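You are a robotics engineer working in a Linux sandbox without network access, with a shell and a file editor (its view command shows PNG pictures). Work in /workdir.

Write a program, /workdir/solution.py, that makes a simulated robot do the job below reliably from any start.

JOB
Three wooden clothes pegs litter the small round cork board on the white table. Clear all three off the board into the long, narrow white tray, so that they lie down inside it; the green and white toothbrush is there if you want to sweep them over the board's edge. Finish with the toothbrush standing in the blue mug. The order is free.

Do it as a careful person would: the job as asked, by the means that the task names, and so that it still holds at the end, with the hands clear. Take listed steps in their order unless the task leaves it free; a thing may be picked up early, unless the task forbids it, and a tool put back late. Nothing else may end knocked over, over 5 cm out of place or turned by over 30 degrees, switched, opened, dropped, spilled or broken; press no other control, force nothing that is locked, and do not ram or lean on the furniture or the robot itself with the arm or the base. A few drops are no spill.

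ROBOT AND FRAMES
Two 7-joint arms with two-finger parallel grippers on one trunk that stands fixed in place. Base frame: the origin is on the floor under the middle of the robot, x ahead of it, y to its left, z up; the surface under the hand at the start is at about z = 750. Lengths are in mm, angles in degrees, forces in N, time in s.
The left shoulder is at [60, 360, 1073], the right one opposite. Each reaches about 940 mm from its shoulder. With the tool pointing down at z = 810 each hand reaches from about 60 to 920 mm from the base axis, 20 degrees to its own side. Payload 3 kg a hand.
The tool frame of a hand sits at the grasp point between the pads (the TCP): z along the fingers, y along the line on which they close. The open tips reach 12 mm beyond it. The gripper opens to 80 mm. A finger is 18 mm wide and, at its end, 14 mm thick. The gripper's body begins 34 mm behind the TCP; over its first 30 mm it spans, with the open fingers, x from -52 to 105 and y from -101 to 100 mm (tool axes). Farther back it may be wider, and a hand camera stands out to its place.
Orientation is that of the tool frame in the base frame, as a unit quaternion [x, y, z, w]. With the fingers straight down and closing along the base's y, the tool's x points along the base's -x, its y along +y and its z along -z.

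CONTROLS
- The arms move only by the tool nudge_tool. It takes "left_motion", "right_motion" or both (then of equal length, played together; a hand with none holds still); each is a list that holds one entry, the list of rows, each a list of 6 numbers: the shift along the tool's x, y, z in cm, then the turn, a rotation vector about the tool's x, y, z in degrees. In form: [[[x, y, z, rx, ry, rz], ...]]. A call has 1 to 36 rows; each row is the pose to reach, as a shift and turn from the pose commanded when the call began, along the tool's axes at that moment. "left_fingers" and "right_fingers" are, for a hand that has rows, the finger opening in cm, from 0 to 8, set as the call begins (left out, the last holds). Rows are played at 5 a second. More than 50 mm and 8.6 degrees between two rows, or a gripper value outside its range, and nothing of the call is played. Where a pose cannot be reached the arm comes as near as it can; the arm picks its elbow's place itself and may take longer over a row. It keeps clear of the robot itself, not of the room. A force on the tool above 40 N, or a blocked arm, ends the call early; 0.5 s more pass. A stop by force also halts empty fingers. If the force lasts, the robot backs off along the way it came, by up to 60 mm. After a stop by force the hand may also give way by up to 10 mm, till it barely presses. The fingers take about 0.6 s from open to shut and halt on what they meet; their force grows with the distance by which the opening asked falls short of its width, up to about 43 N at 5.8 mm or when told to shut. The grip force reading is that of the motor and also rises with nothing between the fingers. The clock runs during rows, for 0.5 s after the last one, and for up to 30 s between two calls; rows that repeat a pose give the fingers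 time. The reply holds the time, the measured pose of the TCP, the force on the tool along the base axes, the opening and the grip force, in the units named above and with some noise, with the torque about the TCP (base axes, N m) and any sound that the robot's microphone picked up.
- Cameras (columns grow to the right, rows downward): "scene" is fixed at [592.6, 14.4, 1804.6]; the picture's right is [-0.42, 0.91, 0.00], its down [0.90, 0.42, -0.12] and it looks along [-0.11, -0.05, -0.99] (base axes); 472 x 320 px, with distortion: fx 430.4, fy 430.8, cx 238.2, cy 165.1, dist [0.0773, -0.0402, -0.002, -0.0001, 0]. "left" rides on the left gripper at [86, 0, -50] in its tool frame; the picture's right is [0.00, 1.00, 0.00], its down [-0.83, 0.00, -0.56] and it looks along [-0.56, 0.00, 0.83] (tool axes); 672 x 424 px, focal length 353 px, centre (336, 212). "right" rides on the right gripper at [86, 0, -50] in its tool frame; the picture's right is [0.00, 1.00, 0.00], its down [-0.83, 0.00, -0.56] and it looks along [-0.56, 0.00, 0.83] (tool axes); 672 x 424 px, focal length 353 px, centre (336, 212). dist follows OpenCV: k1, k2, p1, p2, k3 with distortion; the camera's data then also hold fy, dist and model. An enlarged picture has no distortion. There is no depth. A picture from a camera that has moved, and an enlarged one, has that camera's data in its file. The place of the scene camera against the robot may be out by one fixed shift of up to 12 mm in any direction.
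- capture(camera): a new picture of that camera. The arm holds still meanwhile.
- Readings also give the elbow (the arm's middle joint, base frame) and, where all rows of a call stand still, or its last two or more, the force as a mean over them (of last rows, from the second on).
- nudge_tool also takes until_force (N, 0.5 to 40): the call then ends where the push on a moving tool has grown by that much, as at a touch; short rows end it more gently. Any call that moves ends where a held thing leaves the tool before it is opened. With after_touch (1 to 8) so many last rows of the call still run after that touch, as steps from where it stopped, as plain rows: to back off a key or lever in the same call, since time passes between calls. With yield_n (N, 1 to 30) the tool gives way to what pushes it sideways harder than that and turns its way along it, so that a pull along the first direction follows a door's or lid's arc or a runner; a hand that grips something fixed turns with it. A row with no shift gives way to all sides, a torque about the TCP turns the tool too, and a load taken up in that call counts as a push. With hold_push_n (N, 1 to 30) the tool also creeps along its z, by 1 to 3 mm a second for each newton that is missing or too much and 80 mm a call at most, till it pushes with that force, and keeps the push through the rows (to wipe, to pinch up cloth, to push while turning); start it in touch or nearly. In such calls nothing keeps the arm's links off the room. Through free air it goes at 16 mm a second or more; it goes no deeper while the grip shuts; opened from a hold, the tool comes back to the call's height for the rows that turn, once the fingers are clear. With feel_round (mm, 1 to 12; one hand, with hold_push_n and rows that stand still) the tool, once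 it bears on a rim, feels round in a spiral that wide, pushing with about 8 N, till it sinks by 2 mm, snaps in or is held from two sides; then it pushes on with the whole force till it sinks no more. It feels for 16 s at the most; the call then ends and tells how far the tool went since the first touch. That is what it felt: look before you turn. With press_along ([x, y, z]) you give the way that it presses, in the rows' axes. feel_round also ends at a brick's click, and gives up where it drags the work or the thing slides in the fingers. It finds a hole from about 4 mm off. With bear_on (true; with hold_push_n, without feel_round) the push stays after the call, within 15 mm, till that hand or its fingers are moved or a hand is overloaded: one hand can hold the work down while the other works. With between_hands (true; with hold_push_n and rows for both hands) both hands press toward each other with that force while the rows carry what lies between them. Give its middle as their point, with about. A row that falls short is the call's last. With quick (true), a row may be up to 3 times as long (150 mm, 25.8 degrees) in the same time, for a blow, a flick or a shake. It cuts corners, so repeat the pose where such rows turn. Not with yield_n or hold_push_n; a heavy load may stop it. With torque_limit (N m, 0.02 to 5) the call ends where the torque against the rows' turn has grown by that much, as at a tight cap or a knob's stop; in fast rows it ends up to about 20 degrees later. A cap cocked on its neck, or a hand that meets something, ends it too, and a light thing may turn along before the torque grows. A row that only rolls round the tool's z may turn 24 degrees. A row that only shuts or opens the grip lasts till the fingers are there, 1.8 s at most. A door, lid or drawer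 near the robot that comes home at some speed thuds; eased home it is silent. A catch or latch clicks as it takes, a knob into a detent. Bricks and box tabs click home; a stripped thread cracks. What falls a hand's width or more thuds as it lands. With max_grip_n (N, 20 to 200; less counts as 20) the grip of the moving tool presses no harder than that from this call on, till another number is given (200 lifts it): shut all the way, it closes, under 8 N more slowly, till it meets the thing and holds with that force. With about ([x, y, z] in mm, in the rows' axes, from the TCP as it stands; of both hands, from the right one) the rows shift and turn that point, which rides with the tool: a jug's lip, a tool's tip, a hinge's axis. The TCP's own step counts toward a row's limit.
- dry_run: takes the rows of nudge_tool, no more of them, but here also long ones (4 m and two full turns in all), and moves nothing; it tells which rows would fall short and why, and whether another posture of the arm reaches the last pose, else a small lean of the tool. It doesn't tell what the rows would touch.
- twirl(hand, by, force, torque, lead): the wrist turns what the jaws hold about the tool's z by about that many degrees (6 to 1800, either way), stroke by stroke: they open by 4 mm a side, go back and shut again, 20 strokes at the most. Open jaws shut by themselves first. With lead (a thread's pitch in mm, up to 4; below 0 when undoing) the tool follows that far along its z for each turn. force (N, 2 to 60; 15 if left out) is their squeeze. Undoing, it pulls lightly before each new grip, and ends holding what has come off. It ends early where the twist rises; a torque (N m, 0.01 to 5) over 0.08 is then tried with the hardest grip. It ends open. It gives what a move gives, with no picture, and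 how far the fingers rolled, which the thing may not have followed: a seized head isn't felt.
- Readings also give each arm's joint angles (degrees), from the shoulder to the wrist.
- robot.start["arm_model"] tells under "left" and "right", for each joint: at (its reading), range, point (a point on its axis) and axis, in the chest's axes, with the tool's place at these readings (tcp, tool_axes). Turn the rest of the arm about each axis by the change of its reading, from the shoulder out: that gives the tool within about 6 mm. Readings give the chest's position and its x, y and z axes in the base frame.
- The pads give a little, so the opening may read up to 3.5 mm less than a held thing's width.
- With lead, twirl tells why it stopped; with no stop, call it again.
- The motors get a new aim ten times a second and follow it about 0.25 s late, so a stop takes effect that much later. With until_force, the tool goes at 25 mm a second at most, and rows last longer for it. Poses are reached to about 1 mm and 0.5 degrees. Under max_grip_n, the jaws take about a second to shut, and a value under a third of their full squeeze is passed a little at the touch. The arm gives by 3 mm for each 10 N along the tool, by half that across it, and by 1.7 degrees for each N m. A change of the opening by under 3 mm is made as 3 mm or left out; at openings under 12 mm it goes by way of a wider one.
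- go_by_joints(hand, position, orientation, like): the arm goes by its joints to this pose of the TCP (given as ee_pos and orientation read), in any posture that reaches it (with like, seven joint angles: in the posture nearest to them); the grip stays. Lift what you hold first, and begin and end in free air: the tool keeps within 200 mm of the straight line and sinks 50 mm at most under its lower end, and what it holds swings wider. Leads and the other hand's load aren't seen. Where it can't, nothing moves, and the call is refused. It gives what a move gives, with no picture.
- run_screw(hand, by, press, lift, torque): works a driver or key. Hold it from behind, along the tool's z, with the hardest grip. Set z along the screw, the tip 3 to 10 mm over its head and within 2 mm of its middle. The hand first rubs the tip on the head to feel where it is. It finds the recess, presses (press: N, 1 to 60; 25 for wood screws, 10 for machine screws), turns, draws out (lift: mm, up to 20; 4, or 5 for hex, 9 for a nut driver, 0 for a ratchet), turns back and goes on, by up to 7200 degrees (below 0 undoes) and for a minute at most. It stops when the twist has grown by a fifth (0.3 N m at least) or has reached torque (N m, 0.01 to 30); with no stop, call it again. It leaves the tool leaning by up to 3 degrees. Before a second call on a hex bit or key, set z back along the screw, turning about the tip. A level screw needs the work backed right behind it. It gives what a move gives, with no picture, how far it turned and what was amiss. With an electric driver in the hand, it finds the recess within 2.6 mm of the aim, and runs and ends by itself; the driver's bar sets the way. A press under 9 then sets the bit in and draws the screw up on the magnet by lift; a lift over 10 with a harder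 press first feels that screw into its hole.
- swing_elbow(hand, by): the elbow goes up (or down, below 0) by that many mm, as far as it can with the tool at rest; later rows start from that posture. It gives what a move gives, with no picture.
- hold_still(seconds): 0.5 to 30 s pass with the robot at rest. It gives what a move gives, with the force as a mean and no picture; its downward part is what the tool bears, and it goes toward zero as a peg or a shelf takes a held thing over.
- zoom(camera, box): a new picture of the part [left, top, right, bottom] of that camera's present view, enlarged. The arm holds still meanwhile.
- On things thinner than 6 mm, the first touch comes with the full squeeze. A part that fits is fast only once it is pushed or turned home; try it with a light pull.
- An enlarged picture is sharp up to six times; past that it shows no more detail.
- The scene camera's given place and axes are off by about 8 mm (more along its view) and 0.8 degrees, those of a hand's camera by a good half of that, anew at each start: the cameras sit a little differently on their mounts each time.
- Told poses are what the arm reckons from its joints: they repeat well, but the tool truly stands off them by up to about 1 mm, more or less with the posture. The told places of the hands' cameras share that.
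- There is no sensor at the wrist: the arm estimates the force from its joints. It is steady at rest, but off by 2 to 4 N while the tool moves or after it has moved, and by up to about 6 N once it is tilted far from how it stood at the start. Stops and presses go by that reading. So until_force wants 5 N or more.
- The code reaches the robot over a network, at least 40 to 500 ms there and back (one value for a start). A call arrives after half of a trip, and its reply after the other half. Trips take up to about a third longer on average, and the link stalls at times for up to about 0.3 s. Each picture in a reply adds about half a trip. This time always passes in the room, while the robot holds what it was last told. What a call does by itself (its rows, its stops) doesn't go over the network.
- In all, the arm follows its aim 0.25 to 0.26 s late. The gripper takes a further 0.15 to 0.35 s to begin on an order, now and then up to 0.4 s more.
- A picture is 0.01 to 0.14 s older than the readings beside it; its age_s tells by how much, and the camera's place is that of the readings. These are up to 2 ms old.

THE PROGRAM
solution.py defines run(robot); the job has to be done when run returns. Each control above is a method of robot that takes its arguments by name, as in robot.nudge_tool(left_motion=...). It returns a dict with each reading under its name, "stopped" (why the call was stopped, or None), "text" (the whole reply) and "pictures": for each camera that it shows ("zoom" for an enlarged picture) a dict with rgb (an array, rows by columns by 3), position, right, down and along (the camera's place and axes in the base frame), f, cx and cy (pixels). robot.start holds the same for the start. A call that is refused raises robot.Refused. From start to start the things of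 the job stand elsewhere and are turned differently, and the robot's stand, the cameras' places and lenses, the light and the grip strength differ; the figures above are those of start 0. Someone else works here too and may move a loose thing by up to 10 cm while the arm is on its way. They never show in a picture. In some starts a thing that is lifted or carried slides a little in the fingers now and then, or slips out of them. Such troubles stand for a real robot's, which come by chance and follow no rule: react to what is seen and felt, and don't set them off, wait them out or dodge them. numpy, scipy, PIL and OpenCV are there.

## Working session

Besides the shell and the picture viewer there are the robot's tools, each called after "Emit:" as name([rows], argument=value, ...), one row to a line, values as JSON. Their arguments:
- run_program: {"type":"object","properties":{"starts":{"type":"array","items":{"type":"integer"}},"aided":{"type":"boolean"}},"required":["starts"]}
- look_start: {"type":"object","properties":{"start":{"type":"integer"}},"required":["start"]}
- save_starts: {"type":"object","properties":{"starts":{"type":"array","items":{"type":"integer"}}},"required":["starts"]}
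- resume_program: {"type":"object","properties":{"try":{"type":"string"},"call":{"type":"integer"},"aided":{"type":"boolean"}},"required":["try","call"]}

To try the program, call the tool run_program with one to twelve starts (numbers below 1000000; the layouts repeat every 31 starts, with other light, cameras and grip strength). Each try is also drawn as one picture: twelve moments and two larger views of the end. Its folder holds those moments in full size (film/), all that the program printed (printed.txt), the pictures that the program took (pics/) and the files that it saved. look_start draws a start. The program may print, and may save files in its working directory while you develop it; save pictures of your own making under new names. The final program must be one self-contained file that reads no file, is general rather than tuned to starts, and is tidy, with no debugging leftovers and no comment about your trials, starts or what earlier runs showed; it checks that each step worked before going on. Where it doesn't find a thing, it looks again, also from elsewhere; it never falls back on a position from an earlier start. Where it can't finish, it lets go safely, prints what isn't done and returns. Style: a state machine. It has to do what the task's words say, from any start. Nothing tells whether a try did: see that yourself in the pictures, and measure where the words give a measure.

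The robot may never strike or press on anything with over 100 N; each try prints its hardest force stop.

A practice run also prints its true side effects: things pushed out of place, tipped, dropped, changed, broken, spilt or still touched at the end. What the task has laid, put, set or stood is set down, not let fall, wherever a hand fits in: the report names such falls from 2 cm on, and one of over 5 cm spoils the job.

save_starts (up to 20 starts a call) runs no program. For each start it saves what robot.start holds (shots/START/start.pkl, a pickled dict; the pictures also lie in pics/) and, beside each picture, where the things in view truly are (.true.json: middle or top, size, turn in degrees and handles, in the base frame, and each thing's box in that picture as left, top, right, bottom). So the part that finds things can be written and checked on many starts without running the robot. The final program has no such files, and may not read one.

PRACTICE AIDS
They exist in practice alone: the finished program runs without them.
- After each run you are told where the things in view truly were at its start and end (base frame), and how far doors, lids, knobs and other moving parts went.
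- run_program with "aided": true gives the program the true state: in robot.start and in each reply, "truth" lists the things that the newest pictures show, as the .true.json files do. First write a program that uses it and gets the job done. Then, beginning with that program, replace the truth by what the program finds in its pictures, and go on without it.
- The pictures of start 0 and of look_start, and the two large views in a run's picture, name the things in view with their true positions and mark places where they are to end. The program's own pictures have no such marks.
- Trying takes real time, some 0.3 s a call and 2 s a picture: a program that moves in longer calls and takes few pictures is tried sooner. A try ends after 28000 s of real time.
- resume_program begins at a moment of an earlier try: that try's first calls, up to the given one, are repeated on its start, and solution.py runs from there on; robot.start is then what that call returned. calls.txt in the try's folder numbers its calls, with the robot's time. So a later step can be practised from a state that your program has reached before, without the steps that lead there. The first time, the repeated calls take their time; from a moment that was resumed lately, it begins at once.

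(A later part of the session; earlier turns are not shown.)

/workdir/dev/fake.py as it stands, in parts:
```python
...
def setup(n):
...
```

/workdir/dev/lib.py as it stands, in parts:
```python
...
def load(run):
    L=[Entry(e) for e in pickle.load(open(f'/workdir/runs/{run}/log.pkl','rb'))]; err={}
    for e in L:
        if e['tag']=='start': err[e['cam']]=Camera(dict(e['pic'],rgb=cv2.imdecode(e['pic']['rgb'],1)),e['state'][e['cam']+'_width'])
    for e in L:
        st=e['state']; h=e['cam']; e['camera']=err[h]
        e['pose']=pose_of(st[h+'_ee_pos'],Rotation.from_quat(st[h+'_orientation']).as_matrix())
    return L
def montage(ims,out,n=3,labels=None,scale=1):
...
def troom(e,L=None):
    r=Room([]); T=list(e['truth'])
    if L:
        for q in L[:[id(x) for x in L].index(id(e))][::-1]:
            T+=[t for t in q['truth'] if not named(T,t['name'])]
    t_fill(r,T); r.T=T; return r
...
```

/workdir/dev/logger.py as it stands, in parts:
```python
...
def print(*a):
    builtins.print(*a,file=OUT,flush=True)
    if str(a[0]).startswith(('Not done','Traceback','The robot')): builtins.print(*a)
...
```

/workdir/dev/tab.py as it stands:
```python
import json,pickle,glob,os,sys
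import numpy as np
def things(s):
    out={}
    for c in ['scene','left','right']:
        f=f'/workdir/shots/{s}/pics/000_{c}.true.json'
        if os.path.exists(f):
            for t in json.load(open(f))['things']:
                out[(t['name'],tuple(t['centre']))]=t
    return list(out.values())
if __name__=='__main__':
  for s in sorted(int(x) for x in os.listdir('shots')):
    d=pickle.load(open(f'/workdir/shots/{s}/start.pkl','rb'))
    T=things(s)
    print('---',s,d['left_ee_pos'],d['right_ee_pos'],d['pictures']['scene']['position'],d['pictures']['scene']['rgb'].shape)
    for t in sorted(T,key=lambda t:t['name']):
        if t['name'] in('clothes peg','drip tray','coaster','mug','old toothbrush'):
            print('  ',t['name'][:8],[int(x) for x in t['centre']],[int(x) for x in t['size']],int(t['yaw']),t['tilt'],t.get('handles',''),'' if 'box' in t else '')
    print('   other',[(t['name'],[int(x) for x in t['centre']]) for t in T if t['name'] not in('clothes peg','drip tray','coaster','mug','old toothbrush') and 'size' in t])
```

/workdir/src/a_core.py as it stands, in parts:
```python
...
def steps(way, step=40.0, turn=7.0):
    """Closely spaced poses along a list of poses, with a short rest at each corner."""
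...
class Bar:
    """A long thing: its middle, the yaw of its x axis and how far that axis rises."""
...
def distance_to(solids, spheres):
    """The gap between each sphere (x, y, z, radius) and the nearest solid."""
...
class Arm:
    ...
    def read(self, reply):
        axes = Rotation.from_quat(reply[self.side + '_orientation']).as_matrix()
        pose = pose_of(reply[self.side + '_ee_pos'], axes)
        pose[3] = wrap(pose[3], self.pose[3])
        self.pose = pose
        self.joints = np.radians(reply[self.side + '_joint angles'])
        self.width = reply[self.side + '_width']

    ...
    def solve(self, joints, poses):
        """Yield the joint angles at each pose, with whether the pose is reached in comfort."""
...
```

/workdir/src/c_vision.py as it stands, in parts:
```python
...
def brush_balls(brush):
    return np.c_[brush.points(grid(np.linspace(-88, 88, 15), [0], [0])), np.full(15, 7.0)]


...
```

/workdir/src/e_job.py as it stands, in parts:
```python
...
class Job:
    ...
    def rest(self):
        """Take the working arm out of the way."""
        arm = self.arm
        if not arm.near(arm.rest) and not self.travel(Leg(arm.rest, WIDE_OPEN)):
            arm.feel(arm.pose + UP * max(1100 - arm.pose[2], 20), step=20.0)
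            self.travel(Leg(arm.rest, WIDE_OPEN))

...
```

```bash
cd /workdir && cat src/e_job.py
```

```text
# ---------------------------------------------------------------- the job

class State(Enum):
    SURVEY = auto()
    CHOOSE_TASK = auto()
    LOOK_AT_PEGS = auto()
    PICK_PEG = auto()
    PLACE_PEG = auto()
    LOOK_AT_BRUSH = auto()
    CHOOSE_GRASP = auto()
    PICK_BRUSH = auto()
    LAY_BRUSH = auto()
    LOOK_AT_MUG = auto()
    CARRY_BRUSH = auto()
    STAND_BRUSH = auto()
    CHECK_MUG = auto()
    FINISH = auto()


# Poses high over the left half of the table from which to survey it; the right arm mirrors them.
SURVEYS = (np.array([[420, 200, 1170, 0, 22, 0], [480, 140, 1170, 0, -8, 0], [480, 420, 1170, 0, -10, 0]], float),
           np.array([[400, 360, 1150, 0, 34, 0], [600, 300, 1180, 0, 25, 0], [480, 40, 1150, 0, 30, 0]], float))
# Sets of offsets (ahead, to the left) from which to look at a thing.
STEREO = ([(-30, -50), (30, 50)], [(-30, 50), (30, -50)])
PAST_THE_BRUSH = ([(-20, 85)], [(-20, -85)])
# Places in the tray's frame at which to look for a peg that is missing.
AROUND_THE_TRAY = ([-30, 120], [-30, -120], [-190, 0], [160, 0])
MOST_SURVEYS, MOST_PEG_LOOKS, MOST_BRUSH_LOOKS, MOST_AIMS = 3, 18, 14, 5
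NECK_WIDTH = 8.0


def lies_in(tray, peg):
    ends = peg.points([[-33, 0, 0], [33, 0, 0]])
    return tray.depth(ends).min() > 3 and ends[:, 2].max() < TRAY_FLOOR + 13


def gap_between(a, b, own_point):
    """How far apart the same point is on two sightings of one thing."""
    return np.linalg.norm(a.points(own_point) - b.points(own_point))


class Job:
    """The state machine: each state is the method of its name and returns the next state."""

    def __init__(self, robot):
        self.robot = robot
        self.arms = [Arm(robot, side) for side in ('left', 'right')]
        self.room = Room(self.arms)
        self.overview = [View(robot.start['pictures'][arm.side], arm.camera, arm.width) for arm in self.arms]
        self.arm = self.arms[1]
        self.visits, self.fumbles = Counter(), Counter()
        self.plan = self.planner = self.brush = self.held = None
        self.aims = self.brush_misses = 0
        self.pegs_done = self.brush_done = False

    def run(self):
        state = State.SURVEY
        while state is not None:
            self.visits[state] += 1
            try:
                state = getattr(self, state.name.lower())()
            except self.robot.Refused as refusal:
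                print('The robot refused a call:', refusal)
                state = None if state is State.FINISH else State.FINISH

    # ---- moving and looking

    def travel(self, leg, step=40.0):
        """Take the working arm by a clear way to the leg's goal; tells whether it arrived."""
        found = self.room.route(self.arm, leg)
        if found is None:
            return False
        holding = leg.load is not None
        stopped = self.arm.move(*found[0], opening=None if holding else leg.opening, step=step)
        return not stopped and self.arm.near(leg.goal, 8.0)

    def rest(self):
        """Take the working arm out of the way."""
        arm = self.arm
        if not arm.near(arm.rest) and not self.travel(Leg(arm.rest, WIDE_OPEN)):
            arm.feel(arm.pose + UP * max(1100 - arm.pose[2], 20), step=20.0)
            self.travel(Leg(arm.rest, WIDE_OPEN))

    def use(self, arm):
        if arm is not self.arm:
            self.rest()
            self.arm = arm

    def nearest_first(self, point):
        return sorted(self.arms, key=lambda arm: np.linalg.norm((point - arm.shoulder)[:2]))

    def look_at(self, target, distance, yaws=(), pitches=(25, 5), spreads=STEREO, load=None):
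        """Views of target from above, one from each offset of the first spread that the arm can make."""
        arm = self.arm
        straight_on = bearing(target - arm.shoulder)
        yaws = sorted((wrap(yaw, arm.easy_yaw(target)) for yaw in yaws), key=lambda yaw: abs(yaw - straight_on))
        opening, options = WIDE_OPEN if load is None else arm.width, []
        for farther, yaw, pitch, spread in product((0, 70, 160), [*yaws, straight_on, 0.0], pitches, spreads):
            pose = view_pose(target, distance + farther, yaw, pitch)
            legs = [Leg(pose + np.r_[ahead * heading(yaw) + left * heading(yaw + 90), 0, 0, 0], opening, False, load)
                    for ahead, left in spread]
            options.append(sorted(legs, key=lambda leg: np.linalg.norm((leg.goal - arm.pose)[:3])))
        for legs in sorted(options, key=lambda legs: not all(self.room.in_sight(target, leg.goal) for leg in legs)):
            if (all(self.room.clearance(arm, leg.goal, leg) > ROOM_TO_TRAVEL for leg in legs)
                    and self.room.feasible(arm, legs)):
                return [arm.look() for leg in legs if self.travel(leg, 40.0 if load is None else 25.0)]
        return []

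    def look_by(self, arms, target, distance, yaws=()):
        """A stereo pair of target by the first of these arms that can take one; or no views."""
        for arm in (*arms, arms[0]):
            self.use(arm)
            views = self.look_at(target, distance, yaws)
            if len(views) == 2:
                return views
        return []

    def working_arm_first(self):
        return sorted(self.arms, key=lambda arm: arm is not self.arm)

    def sweep(self, number):
        """Views of the whole table by both arms, from one set of poses and the other in turn."""
        views = []
        for arm in self.arms:
            self.use(arm)
            mirror = [1, np.sign(arm.shoulder[1]), 1, 1, 1, 1]
            views += [arm.look() for pose in SURVEYS[number % 2] if self.travel(Leg(pose * mirror, WIDE_OPEN))]
        return views

    def notice_mug(self, views):
        """Take note if these views show the mug at another place."""
        known, seen = self.room.mug, find_mug(views, self.room.mug) if views else None
        if seen is not None and (known is None or np.linalg.norm(seen.centre - known.centre) > 12):
            self.room.mug = seen

    def notice_brush(self, views):
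        """The brush as these views show it, or None; takes note of whether it stands in the mug."""
        self.notice_mug(views)
        found = find_brush(views, self.room)
        self.brush_done = stands_in_mug(views, self.room, found)
        return found

    def holds(self, width):
        return self.arm.width > 0.5 * width

    def let_go(self, opening):
        """Ease off, open the fingers and rise clear."""
        self.arm.move(self.arm.pose + UP * 0.5)
        self.arm.grip(opening)
        self.arm.feel(self.arm.pose + UP * 45, step=10.0)

    def set_down(self):
        """Lower what the hand holds until it rests on something."""
        self.arm.feel(self.arm.pose - UP * (self.arm.pose[2] - TABLE), step=2.0)

    def brush_lost(self):
        """The brush has left the fingers: it is somewhere below, and may have hit the pegs."""
        brush = brush_in_room(self.held, self.arm.pose)
        self.brush = Bar([*brush.centre[:2], BRUSH_AXIS], brush.yaw)
        self.pegs_done = False
        self.let_go(BRUSH_RELEASE)
        return State.CHECK_MUG

    # ---- the states: getting to know the table

    def survey(self):
        """Find the things of the job and what stands around them."""
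        room = self.room
        self.overview += self.sweep(self.visits[State.SURVEY] - 1)
        views = self.overview
        if not views:
            return State.FINISH
        others = [find(views) for find in (find_sprayer, find_jug, find_dispenser)]
        room.table_front, wall = table_bounds(views)
        room.sprayers = others[0] or []
        room.bystanders = [wall, *(solid for solids in others if solids for solid in solids)]
        room.board, room.mug = find_board(views), find_mug(views, room.mug)
        room.tray = None if room.board is None else find_tray(views, room.board)
        if not self.brush_done:
            room.brush = self.brush = find_brush(views, room)
        missing = any(thing is None for thing in (room.tray, room.mug, self.brush, *others))
        if missing and self.visits[State.SURVEY] < MOST_SURVEYS:
            return State.SURVEY
        self.overview = []
        if room.tray is not None:
            self.use(self.nearest_first(room.board)[0])
        return State.CHOOSE_TASK

    def choose_task(self):
        """The pegs come first, as long as there is hope for them."""
        room = self.room
        room.brush = self.brush
        if not self.pegs_done and room.tray is not None and self.visits[State.LOOK_AT_PEGS] < MOST_PEG_LOOKS:
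            return State.LOOK_AT_PEGS
        if not self.brush_done and room.mug is not None and self.brush is not None:
            return State.LOOK_AT_BRUSH if self.visits[State.LOOK_AT_BRUSH] < MOST_BRUSH_LOOKS else State.FINISH
        return State.FINISH

    # ---- the states: the pegs

    def look_at_pegs(self):
        """See where the pegs are, and plan the next one that does not yet lie in the tray."""
        room = self.room
        across = (room.tray.yaw + 90, room.tray.yaw - 90)
        middle = np.r_[(2 * room.tray.centre + room.board)[:2] / 3, TRAY_RIM]
        views = self.look_by(self.working_arm_first(), middle, 230, across)
        board = find_board(views) if views else None
        tray = None if board is None else find_tray(views, board)
        if tray is None:
            return State.SURVEY
        room.board, room.tray = board, tray
        self.notice_mug(views)
        room.pegs = find_pegs(views, room)
        for place in AROUND_THE_TRAY:
            if len(room.pegs) < PEG_COUNT and all(lies_in(tray, peg) for peg in room.pegs):
                views = self.look_at(tray.points([*place, TRAY_RIM]), 230, across)
                room.pegs += [peg for peg in find_pegs(views, room) if peg.covered(views, room.pegs) < 0.35]
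        astray = sorted((peg for peg in room.pegs if not lies_in(tray, peg)), key=lambda peg: -tray.own(peg.centre)[1])
        self.pegs_done = len(room.pegs) >= PEG_COUNT and not astray
        for arm in self.working_arm_first() if astray else ():
            self.use(arm)
            self.plan = plan_peg(room, arm, astray, self.fumbles)
            if self.plan is not None:
                return State.PICK_PEG
        return State.CHOOSE_TASK

    def pick_peg(self):
        """Look at the peg once more from close by, take it and check the width held."""
        arm, plan, hold = self.arm, self.plan, self.plan.hold
        seen = refit_peg(arm.look(), plan.peg) if self.travel(Leg(plan.hover, hold.opening)) else None
        if seen is not None:
            shift = plan.peg.shift_to(seen, plan.grasp)
            arm.move(plan.entry + shift + UP * 20)
            arm.feel(plan.entry + shift)
            if hold.slide and arm.near(plan.entry + shift, 3.0):
                arm.feel(plan.grasp + shift)
            if arm.near(plan.grasp + shift, 3.0):
                arm.grip(0.0)
                if abs(arm.width - hold.width) < 4:
                    self.room.pegs.remove(plan.peg)
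                    self.fumbles.clear()
                    return State.PLACE_PEG
            self.let_go(hold.opening)
        self.fumbles[hold.kind] += 1
        return State.CHOOSE_TASK

    def place_peg(self):
        """Carry the peg low over the tray and lay it on the floor, a little aside if something is in the way."""
        arm, plan, hold = self.arm, self.plan, self.plan.hold
        arm.move(np.r_[arm.pose[:2], plan.lifted[2], arm.pose[3:]], step=10.0)
        if self.holds(hold.width) and self.travel(Leg(plan.over, hold.width, False, np.zeros((0, 4))), step=20.0):
            for aside in (0, -3, 3, -6):
                down = plan.down + np.r_[aside * self.room.tray.axes[:, 1], 0, 0, 0]
                if aside:
                    arm.move(arm.pose + UP * 4, np.r_[down[:2], arm.pose[2] + 4, down[3:]])
                arm.lower(down, 3 if plan.fall < 2 else 0)
                if not self.holds(hold.width) or arm.pose[2] < down[2] + 7:
                    break
        elif self.holds(hold.width):
            self.set_down()
        self.let_go(min(arm.width + RELEASE_GAP, WIDE_OPEN))
        return State.CHOOSE_TASK

    # ---- the states: the toothbrush

    def look_at_brush(self):
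        """See from close by where the brush lies; search the whole table if it is not there."""
        room = self.room
        yaws = ((), (70,), (-70,))[self.brush_misses % 3]
        views = self.look_by(self.nearest_first(room.mug.centre), self.brush.points([-15, 0, 0]), 270, yaws)
        found = self.notice_brush(views)
        as_expected = found is not None and gap_between(found, self.brush, [BAND_MIDDLE, 0, 0]) < 50
        if found is None and not self.brush_done:
            self.brush_misses += 1
            found = find_brush(self.sweep(self.brush_misses), room)
        self.brush = found or self.brush
        return State.CHOOSE_GRASP if as_expected and not self.brush_done else State.CHOOSE_TASK

    def choose_grasp(self):
        """Choose the arm that takes the brush to the mug, or else one that first lays it in the open."""
        room = self.room
        room.brush = None
        choices = [(plan_brush, arm) for arm in self.nearest_first(room.mug.centre)]
        choices += [(plan_shift, arm) for arm in self.nearest_first(self.brush.centre)]
        for planner, arm in sorted(choices, key=lambda choice: self.fumbles[choice] // 2):
            self.use(arm)
            found = planner(room, arm, self.brush)
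            if found is not None:
                self.planner, (self.plan, self.held) = planner, found
                return State.PICK_BRUSH
        return State.CHOOSE_TASK

    def pick_brush(self):
        """Look at the brush once more from close by, take it and check that it comes up."""
        arm, plan = self.arm, self.plan
        seen = refit_brush(arm.look(), self.brush) if self.travel(Leg(plan.hover, plan.opening)) else None
        if seen is not None:
            grasp = plan.grasp + self.brush.shift_to(seen, plan.grasp)
            arm.move(grasp + UP * 25)
            arm.lower(grasp, 4)
            if arm.near(grasp, 5.0):
                arm.move(arm.pose + UP * 1.0)
                arm.grip(0.0)
                if self.holds(NECK_WIDTH):
                    arm.move(arm.pose + plan.drawn - plan.grasp, arm.pose + plan.lifted - plan.grasp, step=10.0)
                if self.holds(NECK_WIDTH):
                    self.aims = 0
                    return State.LOOK_AT_MUG if self.planner is plan_brush else State.LAY_BRUSH
            self.let_go(plan.opening)
        self.fumbles[self.planner, arm] += 1
        return State.CHOOSE_TASK

    def lay_brush(self):
        """Lay the brush down in the open, where it is easy to take."""
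        arm = self.arm
        if self.planner is plan_shift:
            self.fumbles.clear()
        else:
            self.fumbles[self.planner, arm] += 2
        down = plan_lay(self.room, arm, self.held, [*open_spots(self.room, self.brush), self.brush])
        if down is not None and self.travel(Leg(down + UP * 30, arm.width, False, brush_balls(self.held)), step=25.0):
            arm.lower(down, 4)
        elif self.holds(NECK_WIDTH):
            self.set_down()
        if not self.holds(NECK_WIDTH):
            return self.brush_lost()
        self.brush = brush_in_room(self.held, arm.pose)
        self.let_go(40.0)
        return State.CHOOSE_TASK

    def look_at_mug(self):
        """Look past the held brush for the mug's present place."""
        room, arm = self.room, self.arm
        yaws = [plan.down[3] for plan in [plan_stand(room, arm, self.held)] if plan is not None]
        for distance, spreads in ((230, PAST_THE_BRUSH), (330, PAST_THE_BRUSH[::-1])):
            views = self.look_at(room.mug.centre + [0, 0, MUG_RIM], distance, yaws, (0, -15, 20), spreads,
                                 brush_balls(self.held))
            if not self.holds(NECK_WIDTH):
                return self.brush_lost()
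            mug = find_mug(views, room.mug) if views else None
            if mug is not None:
                room.mug, self.held = mug, refit_held(views[0], arm.pose, self.held) or self.held
                return State.CARRY_BRUSH
        return State.LAY_BRUSH

    def carry_brush(self):
        """Bring the brush upright over the mug, and see that it has not slid in the fingers."""
        arm = self.arm
        self.aims += 1
        self.plan = plan_stand(self.room, arm, self.held) if self.aims <= MOST_AIMS else None
        if self.plan is None:
            return State.LAY_BRUSH
        arrived = self.travel(stand_legs(self.plan, self.held)[0], step=25.0)
        seen = refit_held(arm.look(), arm.pose, self.held)
        if not self.holds(NECK_WIDTH):
            return self.brush_lost()
        if seen is None:
            return State.LAY_BRUSH
        slid, self.held = gap_between(seen, self.held, [-BRUSH_HALF_LENGTH, 0, 0]), seen
        return State.STAND_BRUSH if arrived and slid < 8 else State.CARRY_BRUSH

    def stand_brush(self):
        """Lower the brush into the mug and let go once its handle is on the mug's floor.

        A mug that is not seen around the handle is looked for from above twice more."""
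        arm, plan = self.arm, self.plan
        arm.lower(plan.down, 8)
        mug_in_place = self.aims > 2 or shows_mug(arm.look(), self.room.mug)
        if not self.holds(NECK_WIDTH):
            return self.brush_lost()
        if not (mug_in_place and arm.near(plan.down, 16.0)):
            arm.feel(plan.above)
            return State.LOOK_AT_MUG
        arm.move(arm.pose + UP * 1.0)
        self.brush = brush_in_room(self.held, arm.pose)
        arm.grip(BRUSH_RELEASE)
        arm.feel(plan.back, step=10.0)
        return State.CHECK_MUG

    def check_mug(self):
        """See whether the mug stands with the brush in it."""
        room = self.room
        room.brush = self.brush
        views = self.look_by(self.working_arm_first(), room.mug.centre + [0, 0, MUG_RIM], 270)
        self.brush = self.notice_brush(views) or self.brush
        return State.CHOOSE_TASK

    def finish(self):
        """Set down whatever is still held, take the hands clear and tell what is not done."""
        if not self.pegs_done:
            print('Not done: the three pegs were not all seen lying in the tray.')
        if not self.brush_done:
            print('Not done: the toothbrush was not seen standing in the mug.')
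        if self.arm.gripping and self.holds(NECK_WIDTH):
            self.set_down()
            self.let_go(min(self.arm.width + 2 * RELEASE_GAP, WIDE_OPEN))
        self.rest()
        return None


def run(robot):
    Job(robot).run()
```

```bash
cd /workdir && ls dev; cat dev/lib.py dev/logger.py dev/inject.py dev/tr.sh; cat dev/r31.py dev/t_tray.py
```

```text
ba.py
base.py
build.sh
cal.pkl
d2.py
dr.py
drops.py
e.py
ex1.py
ex2.py
ex3.py
f2.py
f3.py
fake.py
fcal.py
fcal2.py
ik0.py
inject.py
lib.py
logger.py
m32.py
m36.py
m61.py
mont.py
old
pad.py
pad2.py
r20.py
r31.py
rect.py
rel.py
show.py
showlog.py
sp.py
startcal.pkl
stub.py
t1.py
t2.py
t_br.py
t_held.py
t_hov.py
t_jug.py
t_peg.py
t_peg2.py
t_sur.py
t_tray.py
tab.py
tr.sh
truth.py
v1.py
v10.py
v11.py
v12.py
v2.py
v3.py
v4.py
v5.py
v6.py
v7.py
v8.py
v9.py
import os; os.environ['OMP_NUM_THREADS']='1'; os.environ['OPENBLAS_NUM_THREADS']='1'
import glob,pickle,sys,time,json
sys.path.insert(0,'/workdir/dev')
for _f in sorted(glob.glob('/workdir/src/*.py')): exec(compile(open(_f).read(),_f,'exec'),globals())
exec(open('/workdir/dev/truth.py').read(),globals())
np.set_printoptions(suppress=True,linewidth=200,precision=1)
class Entry(dict):
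    def __missing__(e,k):
        assert k=='view'
        pic=dict(e['pic']); pic['rgb']=cv2.imdecode(pic['rgb'],1)
        v=e['view']=View(pic,e['camera'],e['state'][e['cam']+'_width']); v.rgb=pic['rgb'].astype(np.float32); return v
def load(run):
    L=[Entry(e) for e in pickle.load(open(f'/workdir/runs/{run}/log.pkl','rb'))]; err={}
    for e in L:
        if e['tag']=='start': err[e['cam']]=Camera(dict(e['pic'],rgb=cv2.imdecode(e['pic']['rgb'],1)),e['state'][e['cam']+'_width'])
    for e in L:
        st=e['state']; h=e['cam']; e['camera']=err[h]
        e['pose']=pose_of(st[h+'_ee_pos'],Rotation.from_quat(st[h+'_orientation']).as_matrix())
    return L
def montage(ims,out,n=3,labels=None,scale=1):
    o=[]; H=max(i.shape[0] for i in ims); W=max(i.shape[1] for i in ims)
    for k,im in enumerate(ims):
        im=np.clip(im,0,255).astype(np.uint8)
        if im.ndim==2: im=np.dstack([im]*3)
        c=np.zeros((H,W,3),np.uint8); c[:im.shape[0],:im.shape[1]]=im
        if scale!=1: c=cv2.resize(c,None,fx=scale,fy=scale,interpolation=cv2.INTER_AREA)
        if labels: cv2.putText(c,str(labels[k]),(4,16),0,0.5,(255,255,0),1)
        o.append(c)
    while len(o)%n: o.append(o[0]*0)
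    cv2.imwrite('/workdir/view/'+out,np.vstack([np.hstack(o[i:i+n]) for i in range(0,len(o),n)])[...,::-1])
RUNS=sorted(os.path.basename(os.path.dirname(p)) for p in glob.glob('/workdir/runs/*/log.pkl') if p.split('/')[-2][:3]>='006')
def rectify(v,img,bar,z,hx,hy,cell=0.33):
    X,Y=np.meshgrid(np.arange(-hx,hx,cell),-np.arange(-hy,hy,cell)); P=Bar([*bar.centre[:2],z],bar.yaw).points(np.stack([X,Y,0*X],-1))
    p=v.pixels(P).astype(np.float32); return cv2.remap(img,p[...,0],p[...,1],cv2.INTER_CUBIC)
def troom(e,L=None):
    r=Room([]); T=list(e['truth'])
    if L:
        for q in L[:[id(x) for x in L].index(id(e))][::-1]:
            T+=[t for t in q['truth'] if not named(T,t['name'])]
    t_fill(r,T); r.T=T; return r
def groups(L):
    """consecutive pictures with the same purpose"""
    G=[[e for e in L if e['tag'] in('start','SURVEY')]]; R=[e for e in L if e['tag'] not in('start','SURVEY')]; i=0
    while i<len(R):
        e=R[i]
        if e['tag'] in('LOOK_AT_PEGS','PICK_BRUSH','LOOK_FOR_BRUSH') and e['state'][e['cam']+'_width']>70 and i+1<len(R) and R[i+1]['tag']==e['tag'] and R[i+1]['n']-e['n']<=3 and R[i+1]['state'][e['cam']+'_width']>70: G.append(R[i:i+2]); i+=2
        else: G.append([e]); i+=1
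    return G
def V(g): return [e['view'] for e in g]
def pmap(f,xs):
    import multiprocessing as mp; cv2.setNumThreads(1)
    with mp.Pool(2) as p: return p.map(f,xs,1)

import pickle, sys, time, traceback
LOG=[]; TRUTH={}
import builtins
OUT=open('trace.txt','w')
def print(*a):
    builtins.print(*a,file=OUT,flush=True)
    if str(a[0]).startswith(('Not done','Traceback','The robot')): builtins.print(*a)
class Logged:
    def __init__(s,r):
        s.r=r; s.start=r.start; s.Refused=r.Refused; s.last=r.start; s.n=0; s.keep(r.start,'start')
    def keep(s,rep,tag):
        T=rep.get('truth') or []
        for n in set(t['name'] for t in T): TRUTH[n]=[t for t in T if t['name']==n]
        for cam,p in rep['pictures'].items():
            if cam=='scene': continue
            q=dict(p); q['rgb']=cv2.imencode('.png',p['rgb'])[1]
            LOG.append(dict(tag=tag,cam=cam,pic=q,n=s.n,state={k:v for k,v in s.last.items() if k not in('pictures','truth','text')},truth=T))
    def __getattr__(s,name):
        def f(**k):
            rep=getattr(s.r,name)(**k); s.n+=1
            if 'left_ee_pos' in rep:
                s.last=rep; h='left' if any(x.startswith('left') for x in k) else 'right'
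                st=rep['stopped']
                if st and 'as much as was asked' not in st: print('  !! call',s.n,STATE[0],st[:150],rep[h+'_ee_pos'],rep[h+'_contact_force'],rep[h+'_width'])
                snd=[l for l in rep['text'].split('\n') if 'sound' in l or 'heard' in l or 'thud' in l]
                if snd: print('  !! call',s.n,snd)
            if rep.get('pictures'): s.keep(rep,STATE[0])
            return rep
        return f
STATE=['']
FIRST={}
def TNOTE(job,st):
    o=''
    if st.name in('LOOK_AT_PEGS','LOOK_AT_BRUSH','CHECK_MUG'):
        for n in('coaster','drip tray','mug','spray bottle'):
            if n in TRUTH:
                c=np.array(TRUTH[n][0]['centre']); d=np.linalg.norm(c-FIRST.get(n,c)); FIRST[n]=c
                if d>3: o+=f' <{n} moved {d:.0f} z{c[2]:.0f}>'
    if st.name in('LOOK_AT_BRUSH','CHECK_MUG') and 'old toothbrush' in TRUTH:
        t=TRUTH['old toothbrush'][0]; o+=f" <true {np.round(job.brush.own(np.array([t['centre'],t['handles'][0]]))+[[0,0,0],[38,0,0]]).astype(int).tolist()}>"
    return o
def NOTE(job,st):
    r=job.room; I=lambda x: np.round(x).astype(int).tolist()
    if st.name=='SURVEY': return f'by {[I(s[:2]) for s in r.bystanders]} front {r.table_front} mug {r.mug and I([*r.mug.centre[:2],r.mug.handle_yaw])} tray {r.tray and I([*r.tray.centre[:2],r.tray.yaw])} brush {job.brush and I([*job.brush.centre,job.brush.yaw,job.brush.rise])}'
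    if st.name=='LOOK_AT_PEGS': return f'tray {I([*r.tray.centre[:2],r.tray.yaw])} '+' '.join(f'{p.side}{I([*r.tray.own(p.centre),wrap(p.yaw-r.tray.yaw),p.rise])}' for p in r.pegs)+(f' {job.plan.hold.kind} fall {job.plan.fall:.0f}' if isinstance(job.plan,PegPlan) and not job.pegs_done else '')
    if st.name in('LOOK_AT_BRUSH','CHECK_MUG','LAY_BRUSH'): return f'brush {I([*job.brush.centre,job.brush.yaw,job.brush.rise])} done {job.brush_done}'
    if st.name=='CHOOSE_GRASP' and job.planner: return f'{job.planner.__name__} {(I(job.plan.grasp),I(job.brush.own(job.plan.grasp[:3])),round(job.plan.opening),I((job.plan.drawn-job.plan.grasp)[:2])) if hasattr(job.plan,"drawn") else ""}'
    if st.name in('LOOK_AT_MUG','CARRY_BRUSH'): return f'mug {I([*r.mug.centre[:2],r.mug.handle_yaw])} held {I([*job.held.centre,job.held.rise])}'
    return ''
def run(robot):
    r=Logged(robot); job=Job(r)
    for st in State:
        def wrapf(st,fn):
            def g():
                STATE[0]=st.name; t=time.process_time(); n=r.n; t0=r.last['time']; out=fn(); a=job.arm
                if st.name!='CHOOSE_TASK': print(f'{n:3d} {t0:5.0f}s {st.name} -> {out and out.name} {a and a.side} {a and np.round(a.pose).astype(int).tolist()} w{a and a.width} cpu {time.process_time()-t:.1f}',NOTE(job,st)+TNOTE(job,st))
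                return out
            return g
        setattr(job,st.name.lower(),wrapf(st,getattr(job,st.name.lower())))
    try: job.run()
    except Exception: print(traceback.format_exc())
    pickle.dump(LOG,open('log.pkl','wb'))

# development only: let go of things on purpose, to practise the recovery
BRUSH_DROPS, PEG_DROP = 3, 0.35
MOST_BRUSH_LOOKS, MOST_PEG_LOOKS = 30, 30
_look_at_mug, _place_peg = Job.look_at_mug, Job.place_peg
def _rng(job):
    if not hasattr(job,'rng'): job.rng=np.random.default_rng(int(job.robot.start['pictures']['left']['rgb'].sum())+SALT); job.drops=0; job.pdrops=0
    return job.rng
def look_at_mug(job):
    rng=_rng(job); arm=job.arm; r=job.room
    if job.drops>=BRUSH_DROPS: return _look_at_mug(job)
    for k in range(60):
        if k%20==0: kind=rng.choice(KINDS)
        c={'board':r.board,'tray':r.tray.points([40,0,0]),'beside':r.tray.points([rng.uniform(-150,100),rng.choice([-65,70]),0]),'mug':r.mug.centre+heading(rng.uniform(120,240))*80,'open':arm.pose[:3]+[80,0,0]}[kind][:2]+rng.normal(0,20,2)
        p=arm.unwound(np.array([*c,rng.uniform(830,940),arm.pose[3]+rng.uniform(-90,90),rng.uniform(5,25),0])); p[:2]-=(placed(job.held.centre[None],p)[0]-p[:3])[:2]
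        leg=Leg(p,arm.width,False,brush_balls(job.held))
        if r.clearance(arm,p,leg)>15 and r.feasible(arm,[leg]) and job.travel(leg,25.): break
    job.drops+=1; print('  ** DROP',kind,np.round(arm.pose)); arm.grip(20.); arm.grip(0.)
    return job.brush_lost()
def place_peg(job):
    rng=_rng(job); arm=job.arm; plan=job.plan
    if job.pdrops<3 and rng.random()<PEG_DROP:
        job.pdrops+=1; f=rng.uniform(0.1,1); arm.move(plan.lifted,plan.lifted*(1-f)+plan.over*f+np.r_[rng.normal(0,4,2),0,rng.normal(0,6),0,0],step=20.)
        print('  ** PEG DROP',round(f,2)); job.let_go(min(arm.width+8,80)); return State.CHOOSE_TASK
    return _place_peg(job)
Job.look_at_mug, Job.place_peg = look_at_mug, place_peg
KINDS=['board','tray','beside','mug']; SALT=0
#!/bin/bash
# compact trace
for r in "$@"; do echo "== $r"; sed -E 's/ cpu [0-9.]+//; s/^ *([0-9]+) +[0-9]+s /\1 /; s/ w[0-9.]+ / /; s/ done False//; s/, /,/g; s/-> CHOOSE_TASK/./; s/ (left|right) \[[^]]*\]/ \1/; s/LOOK_AT_/L_/g; s/np.int64//' /workdir/runs/$r/trace.txt | awk '!/(PICK_PEG -> PLACE|PLACE_PEG \.|thud|SURVEY \. .* by|PICK_BRUSH -> L|L_MUG -> CHECK|CARRY_BRUSH -> STAND|STAND_BRUSH -> CHECK|FINISH ->)/' | cut -c1-200 | head -${N:-45}; done
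from fake import *
arms,room=setup(0); a=arms[1]
L=load('012_start31'); e=[e for e in L if e['n']<=280][-1]
for b in arms: b.read(e['state'])
a.pose[3]=wrap(a.pose[3],175); print(a.pose,np.degrees(a.joints),arms[0].pose)
room.pegs=[]; room.brush=Bar([721,94,754.5],-105); back=a.pose
leg=Leg(a.rest,80)
print(room.clearance(a,np.array([back,a.rest]),leg), distance_to(room.solids(a),a.link_balls(a.joints)[4:]).min())
for w in list(room.ways(back,leg))[:10]:
    P=steps([back,*w],25.); c=room.clearance(a,P,leg); S=list(a.solve(a.joints,P)); bad=[i for i,s in enumerate(S) if not s[1]]
    links=np.array([a.link_balls(q)[4:] for q,_ in S])
    print(len(P),c.min().round(1),c.argmin(),bad[:3],bad and np.degrees(S[bad[0]][0]),distance_to(room.solids(a),links).min().round(1))
L=load('012_start33'); S=[e for e in L if e['tag']=='LOOK_AT_PEGS' and 131<e['n']<=137]
v=V(S); b=find_board(v); print(b)
import inspect
src=open('/workdir/src/c_vision.py').read(); i=src.index('def find_tray'); j=src.index('def mug_shape')
exec(src[i:j].replace("    return Tray(*best)","    print([(np.round(p),round(score(p),2)) for p in [climb(score, options[i, 1:], [2, 2, 1.5]) for i, in peaks(options[:, 0], 9, 5)]+[climb(score,[429,100,270],[2,2,1.5])]])\n    return Tray(*best)"))
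find_tray(v,b)
S2=[e for e in L if e['tag']=='LOOK_AT_PEGS'][:2]; find_tray(V(S2),b)
montage([e['view'].rgb*1.2 for e in S],'m.png',2)
from lib import *
def f(run):
    L=load(run); out=run
    for g in [g for g in groups(L) if g[0]['tag'] in('start','LOOK_AT_PEGS')][:4]:
        r=troom(g[-1],L); t=time.time(); b=find_board(V(g)); t1=time.time(); tr=find_tray(V(g),r.board); t2=time.time()
        out+=f" | {None if b is None else np.round(r.tray.own(b)-r.tray.own(r.board),1)} {None if tr is None else np.round([*r.tray.own(tr.centre)[:2],wrap(tr.yaw-r.tray.yaw)],1)} {DBG[-1]:.2f}"
    return out+f' {t1-t:.1f} {t2-t1:.1f}'
print('\n'.join(pmap(f,RUNS)))
```

```bash
cd /workdir && cat dev/fake.py; N=70 dev/tr.sh 012_start35 | tail -22; N=70 dev/tr.sh 012_start36 | tail -14; cat dev/m36.py
```

```text
from lib import *
from tab import things
class Fake:
    def __init__(s,n):
        s.start=pickle.load(open(f'/workdir/shots/{n}/start.pkl','rb'))
def setup(n):
    global calibrate
    
    r=Fake(n); arms=[Arm(r,'left'),Arm(r,'right')]; room=Room(arms); T=things(n)
    if n+31<40: T+= [t for t in things(n+31) if 'paddle' in t['name']]
    t_fill(room,T); t_fixed(room,T)
    if room.board is None: room.board=room.tray.points([-88,11,BOARD_TOP])
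    if len(room.pegs)<3: room.pegs=[Bar(room.tray.points([-86,y,784]),room.tray.yaw-1) for y in(33,5,-23)]
    for a in arms: go(room,a,Leg(a.rest,80))
    return arms,room
def go(room,a,leg):
    f=room.route(a,leg); assert f is not None,('no route',a.pose,leg.goal); a.pose=leg.goal.copy(); a.joints=f[1]; return f[0]
if __name__=='__main__':
  for n in [int(x) for x in sys.argv[1:]] or range(31):
    arms,room=setup(n); a=min(arms,key=lambda a:np.linalg.norm(a.shoulder[:2]-room.board[:2])); out=f'{n} {a.side[0]} '; t=time.time()
    todo=sorted(room.pegs,key=lambda p:-room.tray.own(p.centre)[1])
    while todo and os.environ.get('PEGS','1')=='1':
        p=plan_peg(room,a,todo,Counter())
        if p is None: out+='NONE'; break
        R=tool_axes(p.down)@p.hold.axes.T; c=p.down[:3]-R@p.hold.at; c[2]=758; new=Bar(c,bearing(R[:,0]))
        go(room,a,Leg(p.hover,80))
        todo.remove(p.peg); room.pegs.remove(p.peg); room.pegs.append(new); o=room.tray.own(c)
        out+=f'[w{p.hold.width:.0f} s{p.hold.slide:.0f} y{p.grasp[3]:.0f} p{p.grasp[4]:.0f} ({o[0]:.0f},{o[1]:.0f},{wrap(2*(new.yaw-room.tray.yaw))/2:.0f}) f{p.fall:.0f}] '
    out+=f'{time.time()-t:.1f}s | '; go(room,a,Leg(a.rest,80)); brush=room.brush; room.brush=None
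    rng=np.random.default_rng(n+int(os.environ.get('SEED',0))*100)
    if os.environ.get('SEED'):
        while True:
            b=Bar(brush.centre+heading(rng.uniform(0,360))*rng.uniform(50,100),brush.yaw+rng.uniform(-20,20)); P=b.points(grid(np.linspace(-95,95,9),[0],[0]))
            if distance_to(room.solids()[1:],np.c_[P,np.full(9,20)]).min()>0 and P[:,0].min()>245: brush=b; break
    t=time.time()
    for k in range(3):
        order=sorted(arms,key=lambda a:np.linalg.norm(a.shoulder[:2]-room.mug.centre[:2])); done=False
        for a in order:
            r=plan_brush(room,a,brush)
            if r: out+=f'{a.side[0]} tw{wrap(r[0].grasp[3]-brush.yaw):.0f} p{r[0].grasp[4]:.0f} o{r[0].opening:.0f} OK'; done=True; break
        if done: break
        for a in sorted(arms,key=lambda a:np.linalg.norm(a.shoulder[:2]-brush.centre[:2])):
            r=plan_shift(room,a,brush)
            if r:
                tw=wrap(r[0].grasp[3]-brush.yaw); brush=brush_in_room(r[1],plan_lay(room,a,r[1],open_spots(room,brush),pick_legs(r[0]))); out+=f'shift {a.side[0]} tw{tw:.0f} p{r[0].grasp[4]:.0f} o{r[0].opening:.0f} -> {brush.centre[:2].round()} {brush.yaw:.0f}; '; break
        else: out+='NO SHIFT'; break
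    print(out,f'{time.time()-t:.1f}s',flush=True)
318 CHOOSE_GRASP . left plan_brush ([462,63,766,-19,28,0],[-124,146,11],38,[0,0])
319 L_BRUSH -> CHOOSE_GRASP right brush [521,-119,754,-23,0] <true [[1,1,4],[0,2,0]]>
325 CHOOSE_GRASP . left plan_brush ([462,63,766,-19,28,0],[-125,145,11],38,[0,0])
326 L_BRUSH -> CHOOSE_GRASP right brush [521,-119,754,-22,0] <true [[1,1,3],[1,1,0]]>
332 CHOOSE_GRASP . left plan_brush ([462,63,766,-19,28,0],[-124,146,11],38,[0,0])
333 L_BRUSH -> CHOOSE_GRASP right brush [521,-119,754,-23,0] <true [[0,1,3],[0,2,0]]>
339 CHOOSE_GRASP . left plan_brush ([462,63,766,-19,28,0],[-125,145,11],38,[0,0])
340 L_BRUSH -> CHOOSE_GRASP right brush [521,-119,754,-23,0] <true [[0,1,4],[0,1,0]]>
346 CHOOSE_GRASP . left plan_brush ([462,63,766,-19,28,0],[-126,145,11],38,[0,0])
347 L_BRUSH -> CHOOSE_GRASP right brush [521,-119,754,-23,0] <true [[1,1,4],[1,1,0]]>
353 CHOOSE_GRASP . left plan_brush ([462,63,766,-19,28,0],[-125,145,11],38,[0,0])
354 L_BRUSH -> CHOOSE_GRASP right brush [521,-119,754,-22,0] <true [[0,1,3],[0,2,0]]>
360 CHOOSE_GRASP . left plan_brush ([462,63,766,-19,28,0],[-125,146,11],38,[0,0])
361 L_BRUSH -> CHOOSE_GRASP right brush [521,-119,754,-23,0] <true [[1,1,4],[1,2,0]]>
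367 CHOOSE_GRASP . left plan_brush ([462,63,766,-19,28,0],[-125,145,11],38,[0,0])
368 L_BRUSH -> CHOOSE_GRASP right brush [521,-119,754,-23,0] <true [[1,1,4],[1,2,0]]>
374 CHOOSE_GRASP . left plan_brush ([462,63,766,-19,28,0],[-125,146,11],38,[0,0])
375 L_BRUSH -> CHOOSE_GRASP right brush [521,-119,754,-23,0] <true [[0,1,3],[0,2,0]]>
381 CHOOSE_GRASP . left plan_brush ([462,63,766,-19,28,0],[-125,146,11],38,[0,0])
382 L_BRUSH -> CHOOSE_GRASP right brush [521,-119,754,-22,0] <true [[1,1,4],[1,2,-1]]>
388 CHOOSE_GRASP . left plan_brush ([462,63,766,-19,28,0],[-124,146,11],38,[0,0])
389 L_BRUSH -> CHOOSE_GRASP right brush [521,-119,754,-23,0] <true [[1,1,4],[1,2,0]]>
435 PICK_BRUSH . left 
438 L_BRUSH -> CHOOSE_GRASP left brush [735,73,754,-68,0] <true [[-2,3,2],[-3,-3,2]]>
445 CHOOSE_GRASP -> PICK_BRUSH left plan_shift ([711,133,763,-68,0,0],[-65,0,8],38,[0,0])
446 PICK_BRUSH . left 
449 L_BRUSH -> CHOOSE_GRASP left brush [736,73,754,-67,0] <true [[-2,2,2],[-2,-4,2]]>
456 CHOOSE_GRASP -> PICK_BRUSH left plan_shift ([711,133,763,-67,0,0],[-65,0,8],38,[0,0])
457 PICK_BRUSH . left 
460 L_BRUSH -> CHOOSE_GRASP left brush [736,73,754,-67,0] <true [[-3,2,2],[-3,-4,2]]>
467 CHOOSE_GRASP -> PICK_BRUSH left plan_shift ([711,132,763,-67,0,0],[-65,0,8],38,[0,0])
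468 PICK_BRUSH . left 
471 L_BRUSH -> CHOOSE_GRASP left brush [736,73,754,-67,0] <true [[-2,2,2],[-3,-4,2]]>
478 CHOOSE_GRASP -> PICK_BRUSH left plan_shift ([711,132,765,-67,-12,0],[-65,0,10],38,[0,0])
479 PICK_BRUSH . left 
482 L_BRUSH -> CHOOSE_GRASP left brush [736,73,754,-67,0] <true [[-3,2,2],[-3,-3,2]]>
from lib import *
ims=[];lab=[]
for run,lo,hi in (('012_start31',280,286),('012_start36',350,362),('012_start36',198,204),('012_start36',338,341)):
    L=load(run)
    for e in L:
        if lo<e['n']<=hi: ims.append(e['view'].rgb*1.2); lab.append(f"{run} {e['n']} {e['tag']}")
montage(ims[:9],'m.png',3,lab,0.8)
```

```bash
cd /workdir && grep -n "L_\|LOOK_AT_PEGS\|SURVEY" runs/012_start35/trace.txt | grep -v LOOK_AT_BRUSH | tail -8 | cut -c1-260; grep -n "DROP" -A6 runs/012_start35/trace.txt | tail -12 | cut -c1-260; cat > dev/r35.py <<'E'
from fake import *
arms,room=setup(4)
L=load('012_start35'); e=L[-1]
for b in arms: b.read(e['state'])
r=troom(e,L); room.tray,room.board,room.mug=r.tray,r.board,r.mug; room.pegs=[]; room.brush=None
brush=Bar([521,-119,754.5],-23)
print(room.board,room.mug,room.tray.centre,room.tray.yaw)
solids=room.solids(brush=False)[1:]
print(way_from_under(room,solids,brush), distance_to(solids,brush_balls(brush)))
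_w=way_from_under
for lab in 0,1:
  for a in arms:
    for b in arms: b.pose=b.rest.copy(); b.joints=list(b.solve(b.zero,steps([b.first_pose,b.rest])))[-1][0]
    for pl in plan_brush,plan_shift:
        f=pl(room,a,brush); print(lab,a.side,pl.__name__,f and (f[0].grasp,f[0].drawn-f[0].grasp))
  way_from_under=lambda *k: np.zeros(3)
S=[e for e in L if e['tag']=='LOOK_AT_BRUSH'][-2:]
montage([e['view'].rgb*1.2 for e in S],'m.png',2)
E
cd dev && python r35.py
```

```text
1:  0     0s SURVEY -> CHOOSE_TASK right [480, -420, 1170, 0, -10, 0] w80.0 cpu 2.3 by [[600, -1184], [644, -422], [646, -562], [989, 346], [839, 346]] front 298.0 mug [580, -202, 335] tray [626, 10, 28] brush [470, -402, 754, 45, 0]
2: 20    22s LOOK_AT_PEGS -> PICK_PEG right [634, 38, 922, 118, 25, 0] w80.0 cpu 3.0 tray [629, 10, 28] 0[-87, -22, 784, -1, 0] 0[-87, 6, 784, -1, 0] 0[-86, 34, 784, -1, 0] (90, 0, 0, 0) fall 0
5: 39    58s LOOK_AT_PEGS -> PICK_PEG right [521, 43, 922, 118, 25, 0] w77.5 cpu 2.8 tray [630, 10, 28] 0[18, 18, 758, 0, 0] 0[-88, -22, 784, -1, 0] 0[-87, 6, 784, -1, 0] (90, 0, 0, 0) fall 0
8: 58    90s LOOK_AT_PEGS -> PICK_PEG right [520, 43, 923, 119, 25, 0] w77.5 cpu 2.6 tray [630, 10, 28] 0[19, 2, 758, 0, 0] 0[19, 18, 758, 0, 0] 0[-88, -22, 784, -1, 0] (90, 0, 0, 0) fall 8
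11: 77   119s LOOK_AT_PEGS -> CHOOSE_TASK right [520, 43, 922, 119, 25, 0] w77.5 cpu 2.1 tray [630, 10, 28] 0[19, 18, 758, 0, 0] 0[19, 3, 758, 0, 0] 0[14, -12, 758, 0, 0]
23:132   215s LOOK_AT_PEGS -> CHOOSE_TASK right [521, 44, 922, 118, 25, 0] w80.0 cpu 2.4 tray [630, 10, 29] 0[19, 18, 758, 0, 0] 0[13, -12, 758, 0, 0] 0[19, 3, 758, 0, 0]
30:165   265s LOOK_AT_PEGS -> CHOOSE_TASK right [521, 43, 922, 119, 25, 0] w79.7 cpu 2.2 tray [630, 9, 28] 0[18, 19, 758, 0, 0] 0[13, -12, 758, 0, 0] 0[19, 3, 758, 0, 0]
45:243   389s LOOK_AT_PEGS -> CHOOSE_TASK right [521, 41, 923, 118, 25, 0] w80.0 cpu 2.0 tray [630, 10, 28] 0[18, 18, 758, 0, 0] 0[13, -12, 758, 0, 0] 0[19, 3, 758, 0, 0]
30-165   265s LOOK_AT_PEGS -> CHOOSE_TASK right [521, 43, 922, 119, 25, 0] w79.7 cpu 2.2 tray [630, 9, 28] 0[18, 19, 758, 0, 0] 0[13, -12, 758, 0, 0] 0[19, 3, 758, 0, 0]
31-171   273s LOOK_AT_BRUSH -> CHOOSE_GRASP right [536, -90, 963, 34, 5, 0] w79.7 cpu 0.6 brush [561, -19, 780, 51, -6] done False <true [[0, 2, 7], [1, 1, 0]]>
32-177   284s CHOOSE_GRASP -> PICK_BRUSH right [479, -342, 1180, 0, 0, 0] w79.7 cpu 1.0 plan_shift ([536, -50, 792, 51, 0, 0], [-41, 0, 8], 38, [0, 0])
33-178   287s PICK_BRUSH -> LAY_BRUSH right [536, -50, 818, 52, 0, 0] w14.3 cpu 0.1 
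--
42:  ** DROP board [565. -40. 913.  -7.  20.  -0.]
43-231   372s LOOK_AT_MUG -> CHECK_MUG right [565, -40, 958, -6, 20, 0] w26.0 cpu 0.1 mug [580, -202, 335] held [16, 0, 21, -28]
44-237   384s CHECK_MUG -> CHOOSE_TASK right [610, -246, 1035, 17, 25, 0] w80.0 cpu 0.5 brush [520, -118, 754, -23, 0] done False <coaster moved 39 z770> <true [[2, 1, 3], [2, 1, 0]]>
45-243   389s LOOK_AT_PEGS -> CHOOSE_TASK right [521, 41, 923, 118, 25, 0] w80.0 cpu 2.0 tray [630, 10, 28] 0[18, 18, 758, 0, 0] 0[13, -12, 758, 0, 0] 0[19, 3, 758, 0, 0]
46-249   397s LOOK_AT_BRUSH -> CHOOSE_GRASP right [544, -148, 944, 29, 25, 0] w80.0 cpu 0.5 brush [521, -119, 754, -22, 0] done False <true [[0, 1, 4], [0, 1, 0]]>
47-255   406s CHOOSE_GRASP -> CHOOSE_TASK left [479, 340, 1181, 0, 0, 0] w80.0 cpu 2.9 plan_brush ([462, 63, 766, -19, 28, 0], [-125, 145, 11], 38, [0, 0])
48-256   409s LOOK_AT_BRUSH -> CHOOSE_GRASP right [550, -32, 944, 29, 25, 0] w80.0 cpu 0.5 brush [522, -119, 754, -23, 0] done False <true [[0, 1, 4], [0, 1, 0]]>
[524. -59. 779.] Mug(centre=array([ 581.7, -200.2,    0. ]), handle_yaw=-24.179107146689176) [629.2  11.7   0. ] 28.0
None [30.8 21.6 13.4  6.7  1.9 -0.4 -0.   3.1  8.5 15.7 24.2 17.2 10.7  6.5  5.1]
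0 left plan_brush None
0 left plan_shift None
0 right plan_brush None
0 right plan_shift None
1 left plan_brush None
1 left plan_shift None
1 right plan_brush None
1 right plan_shift None
```

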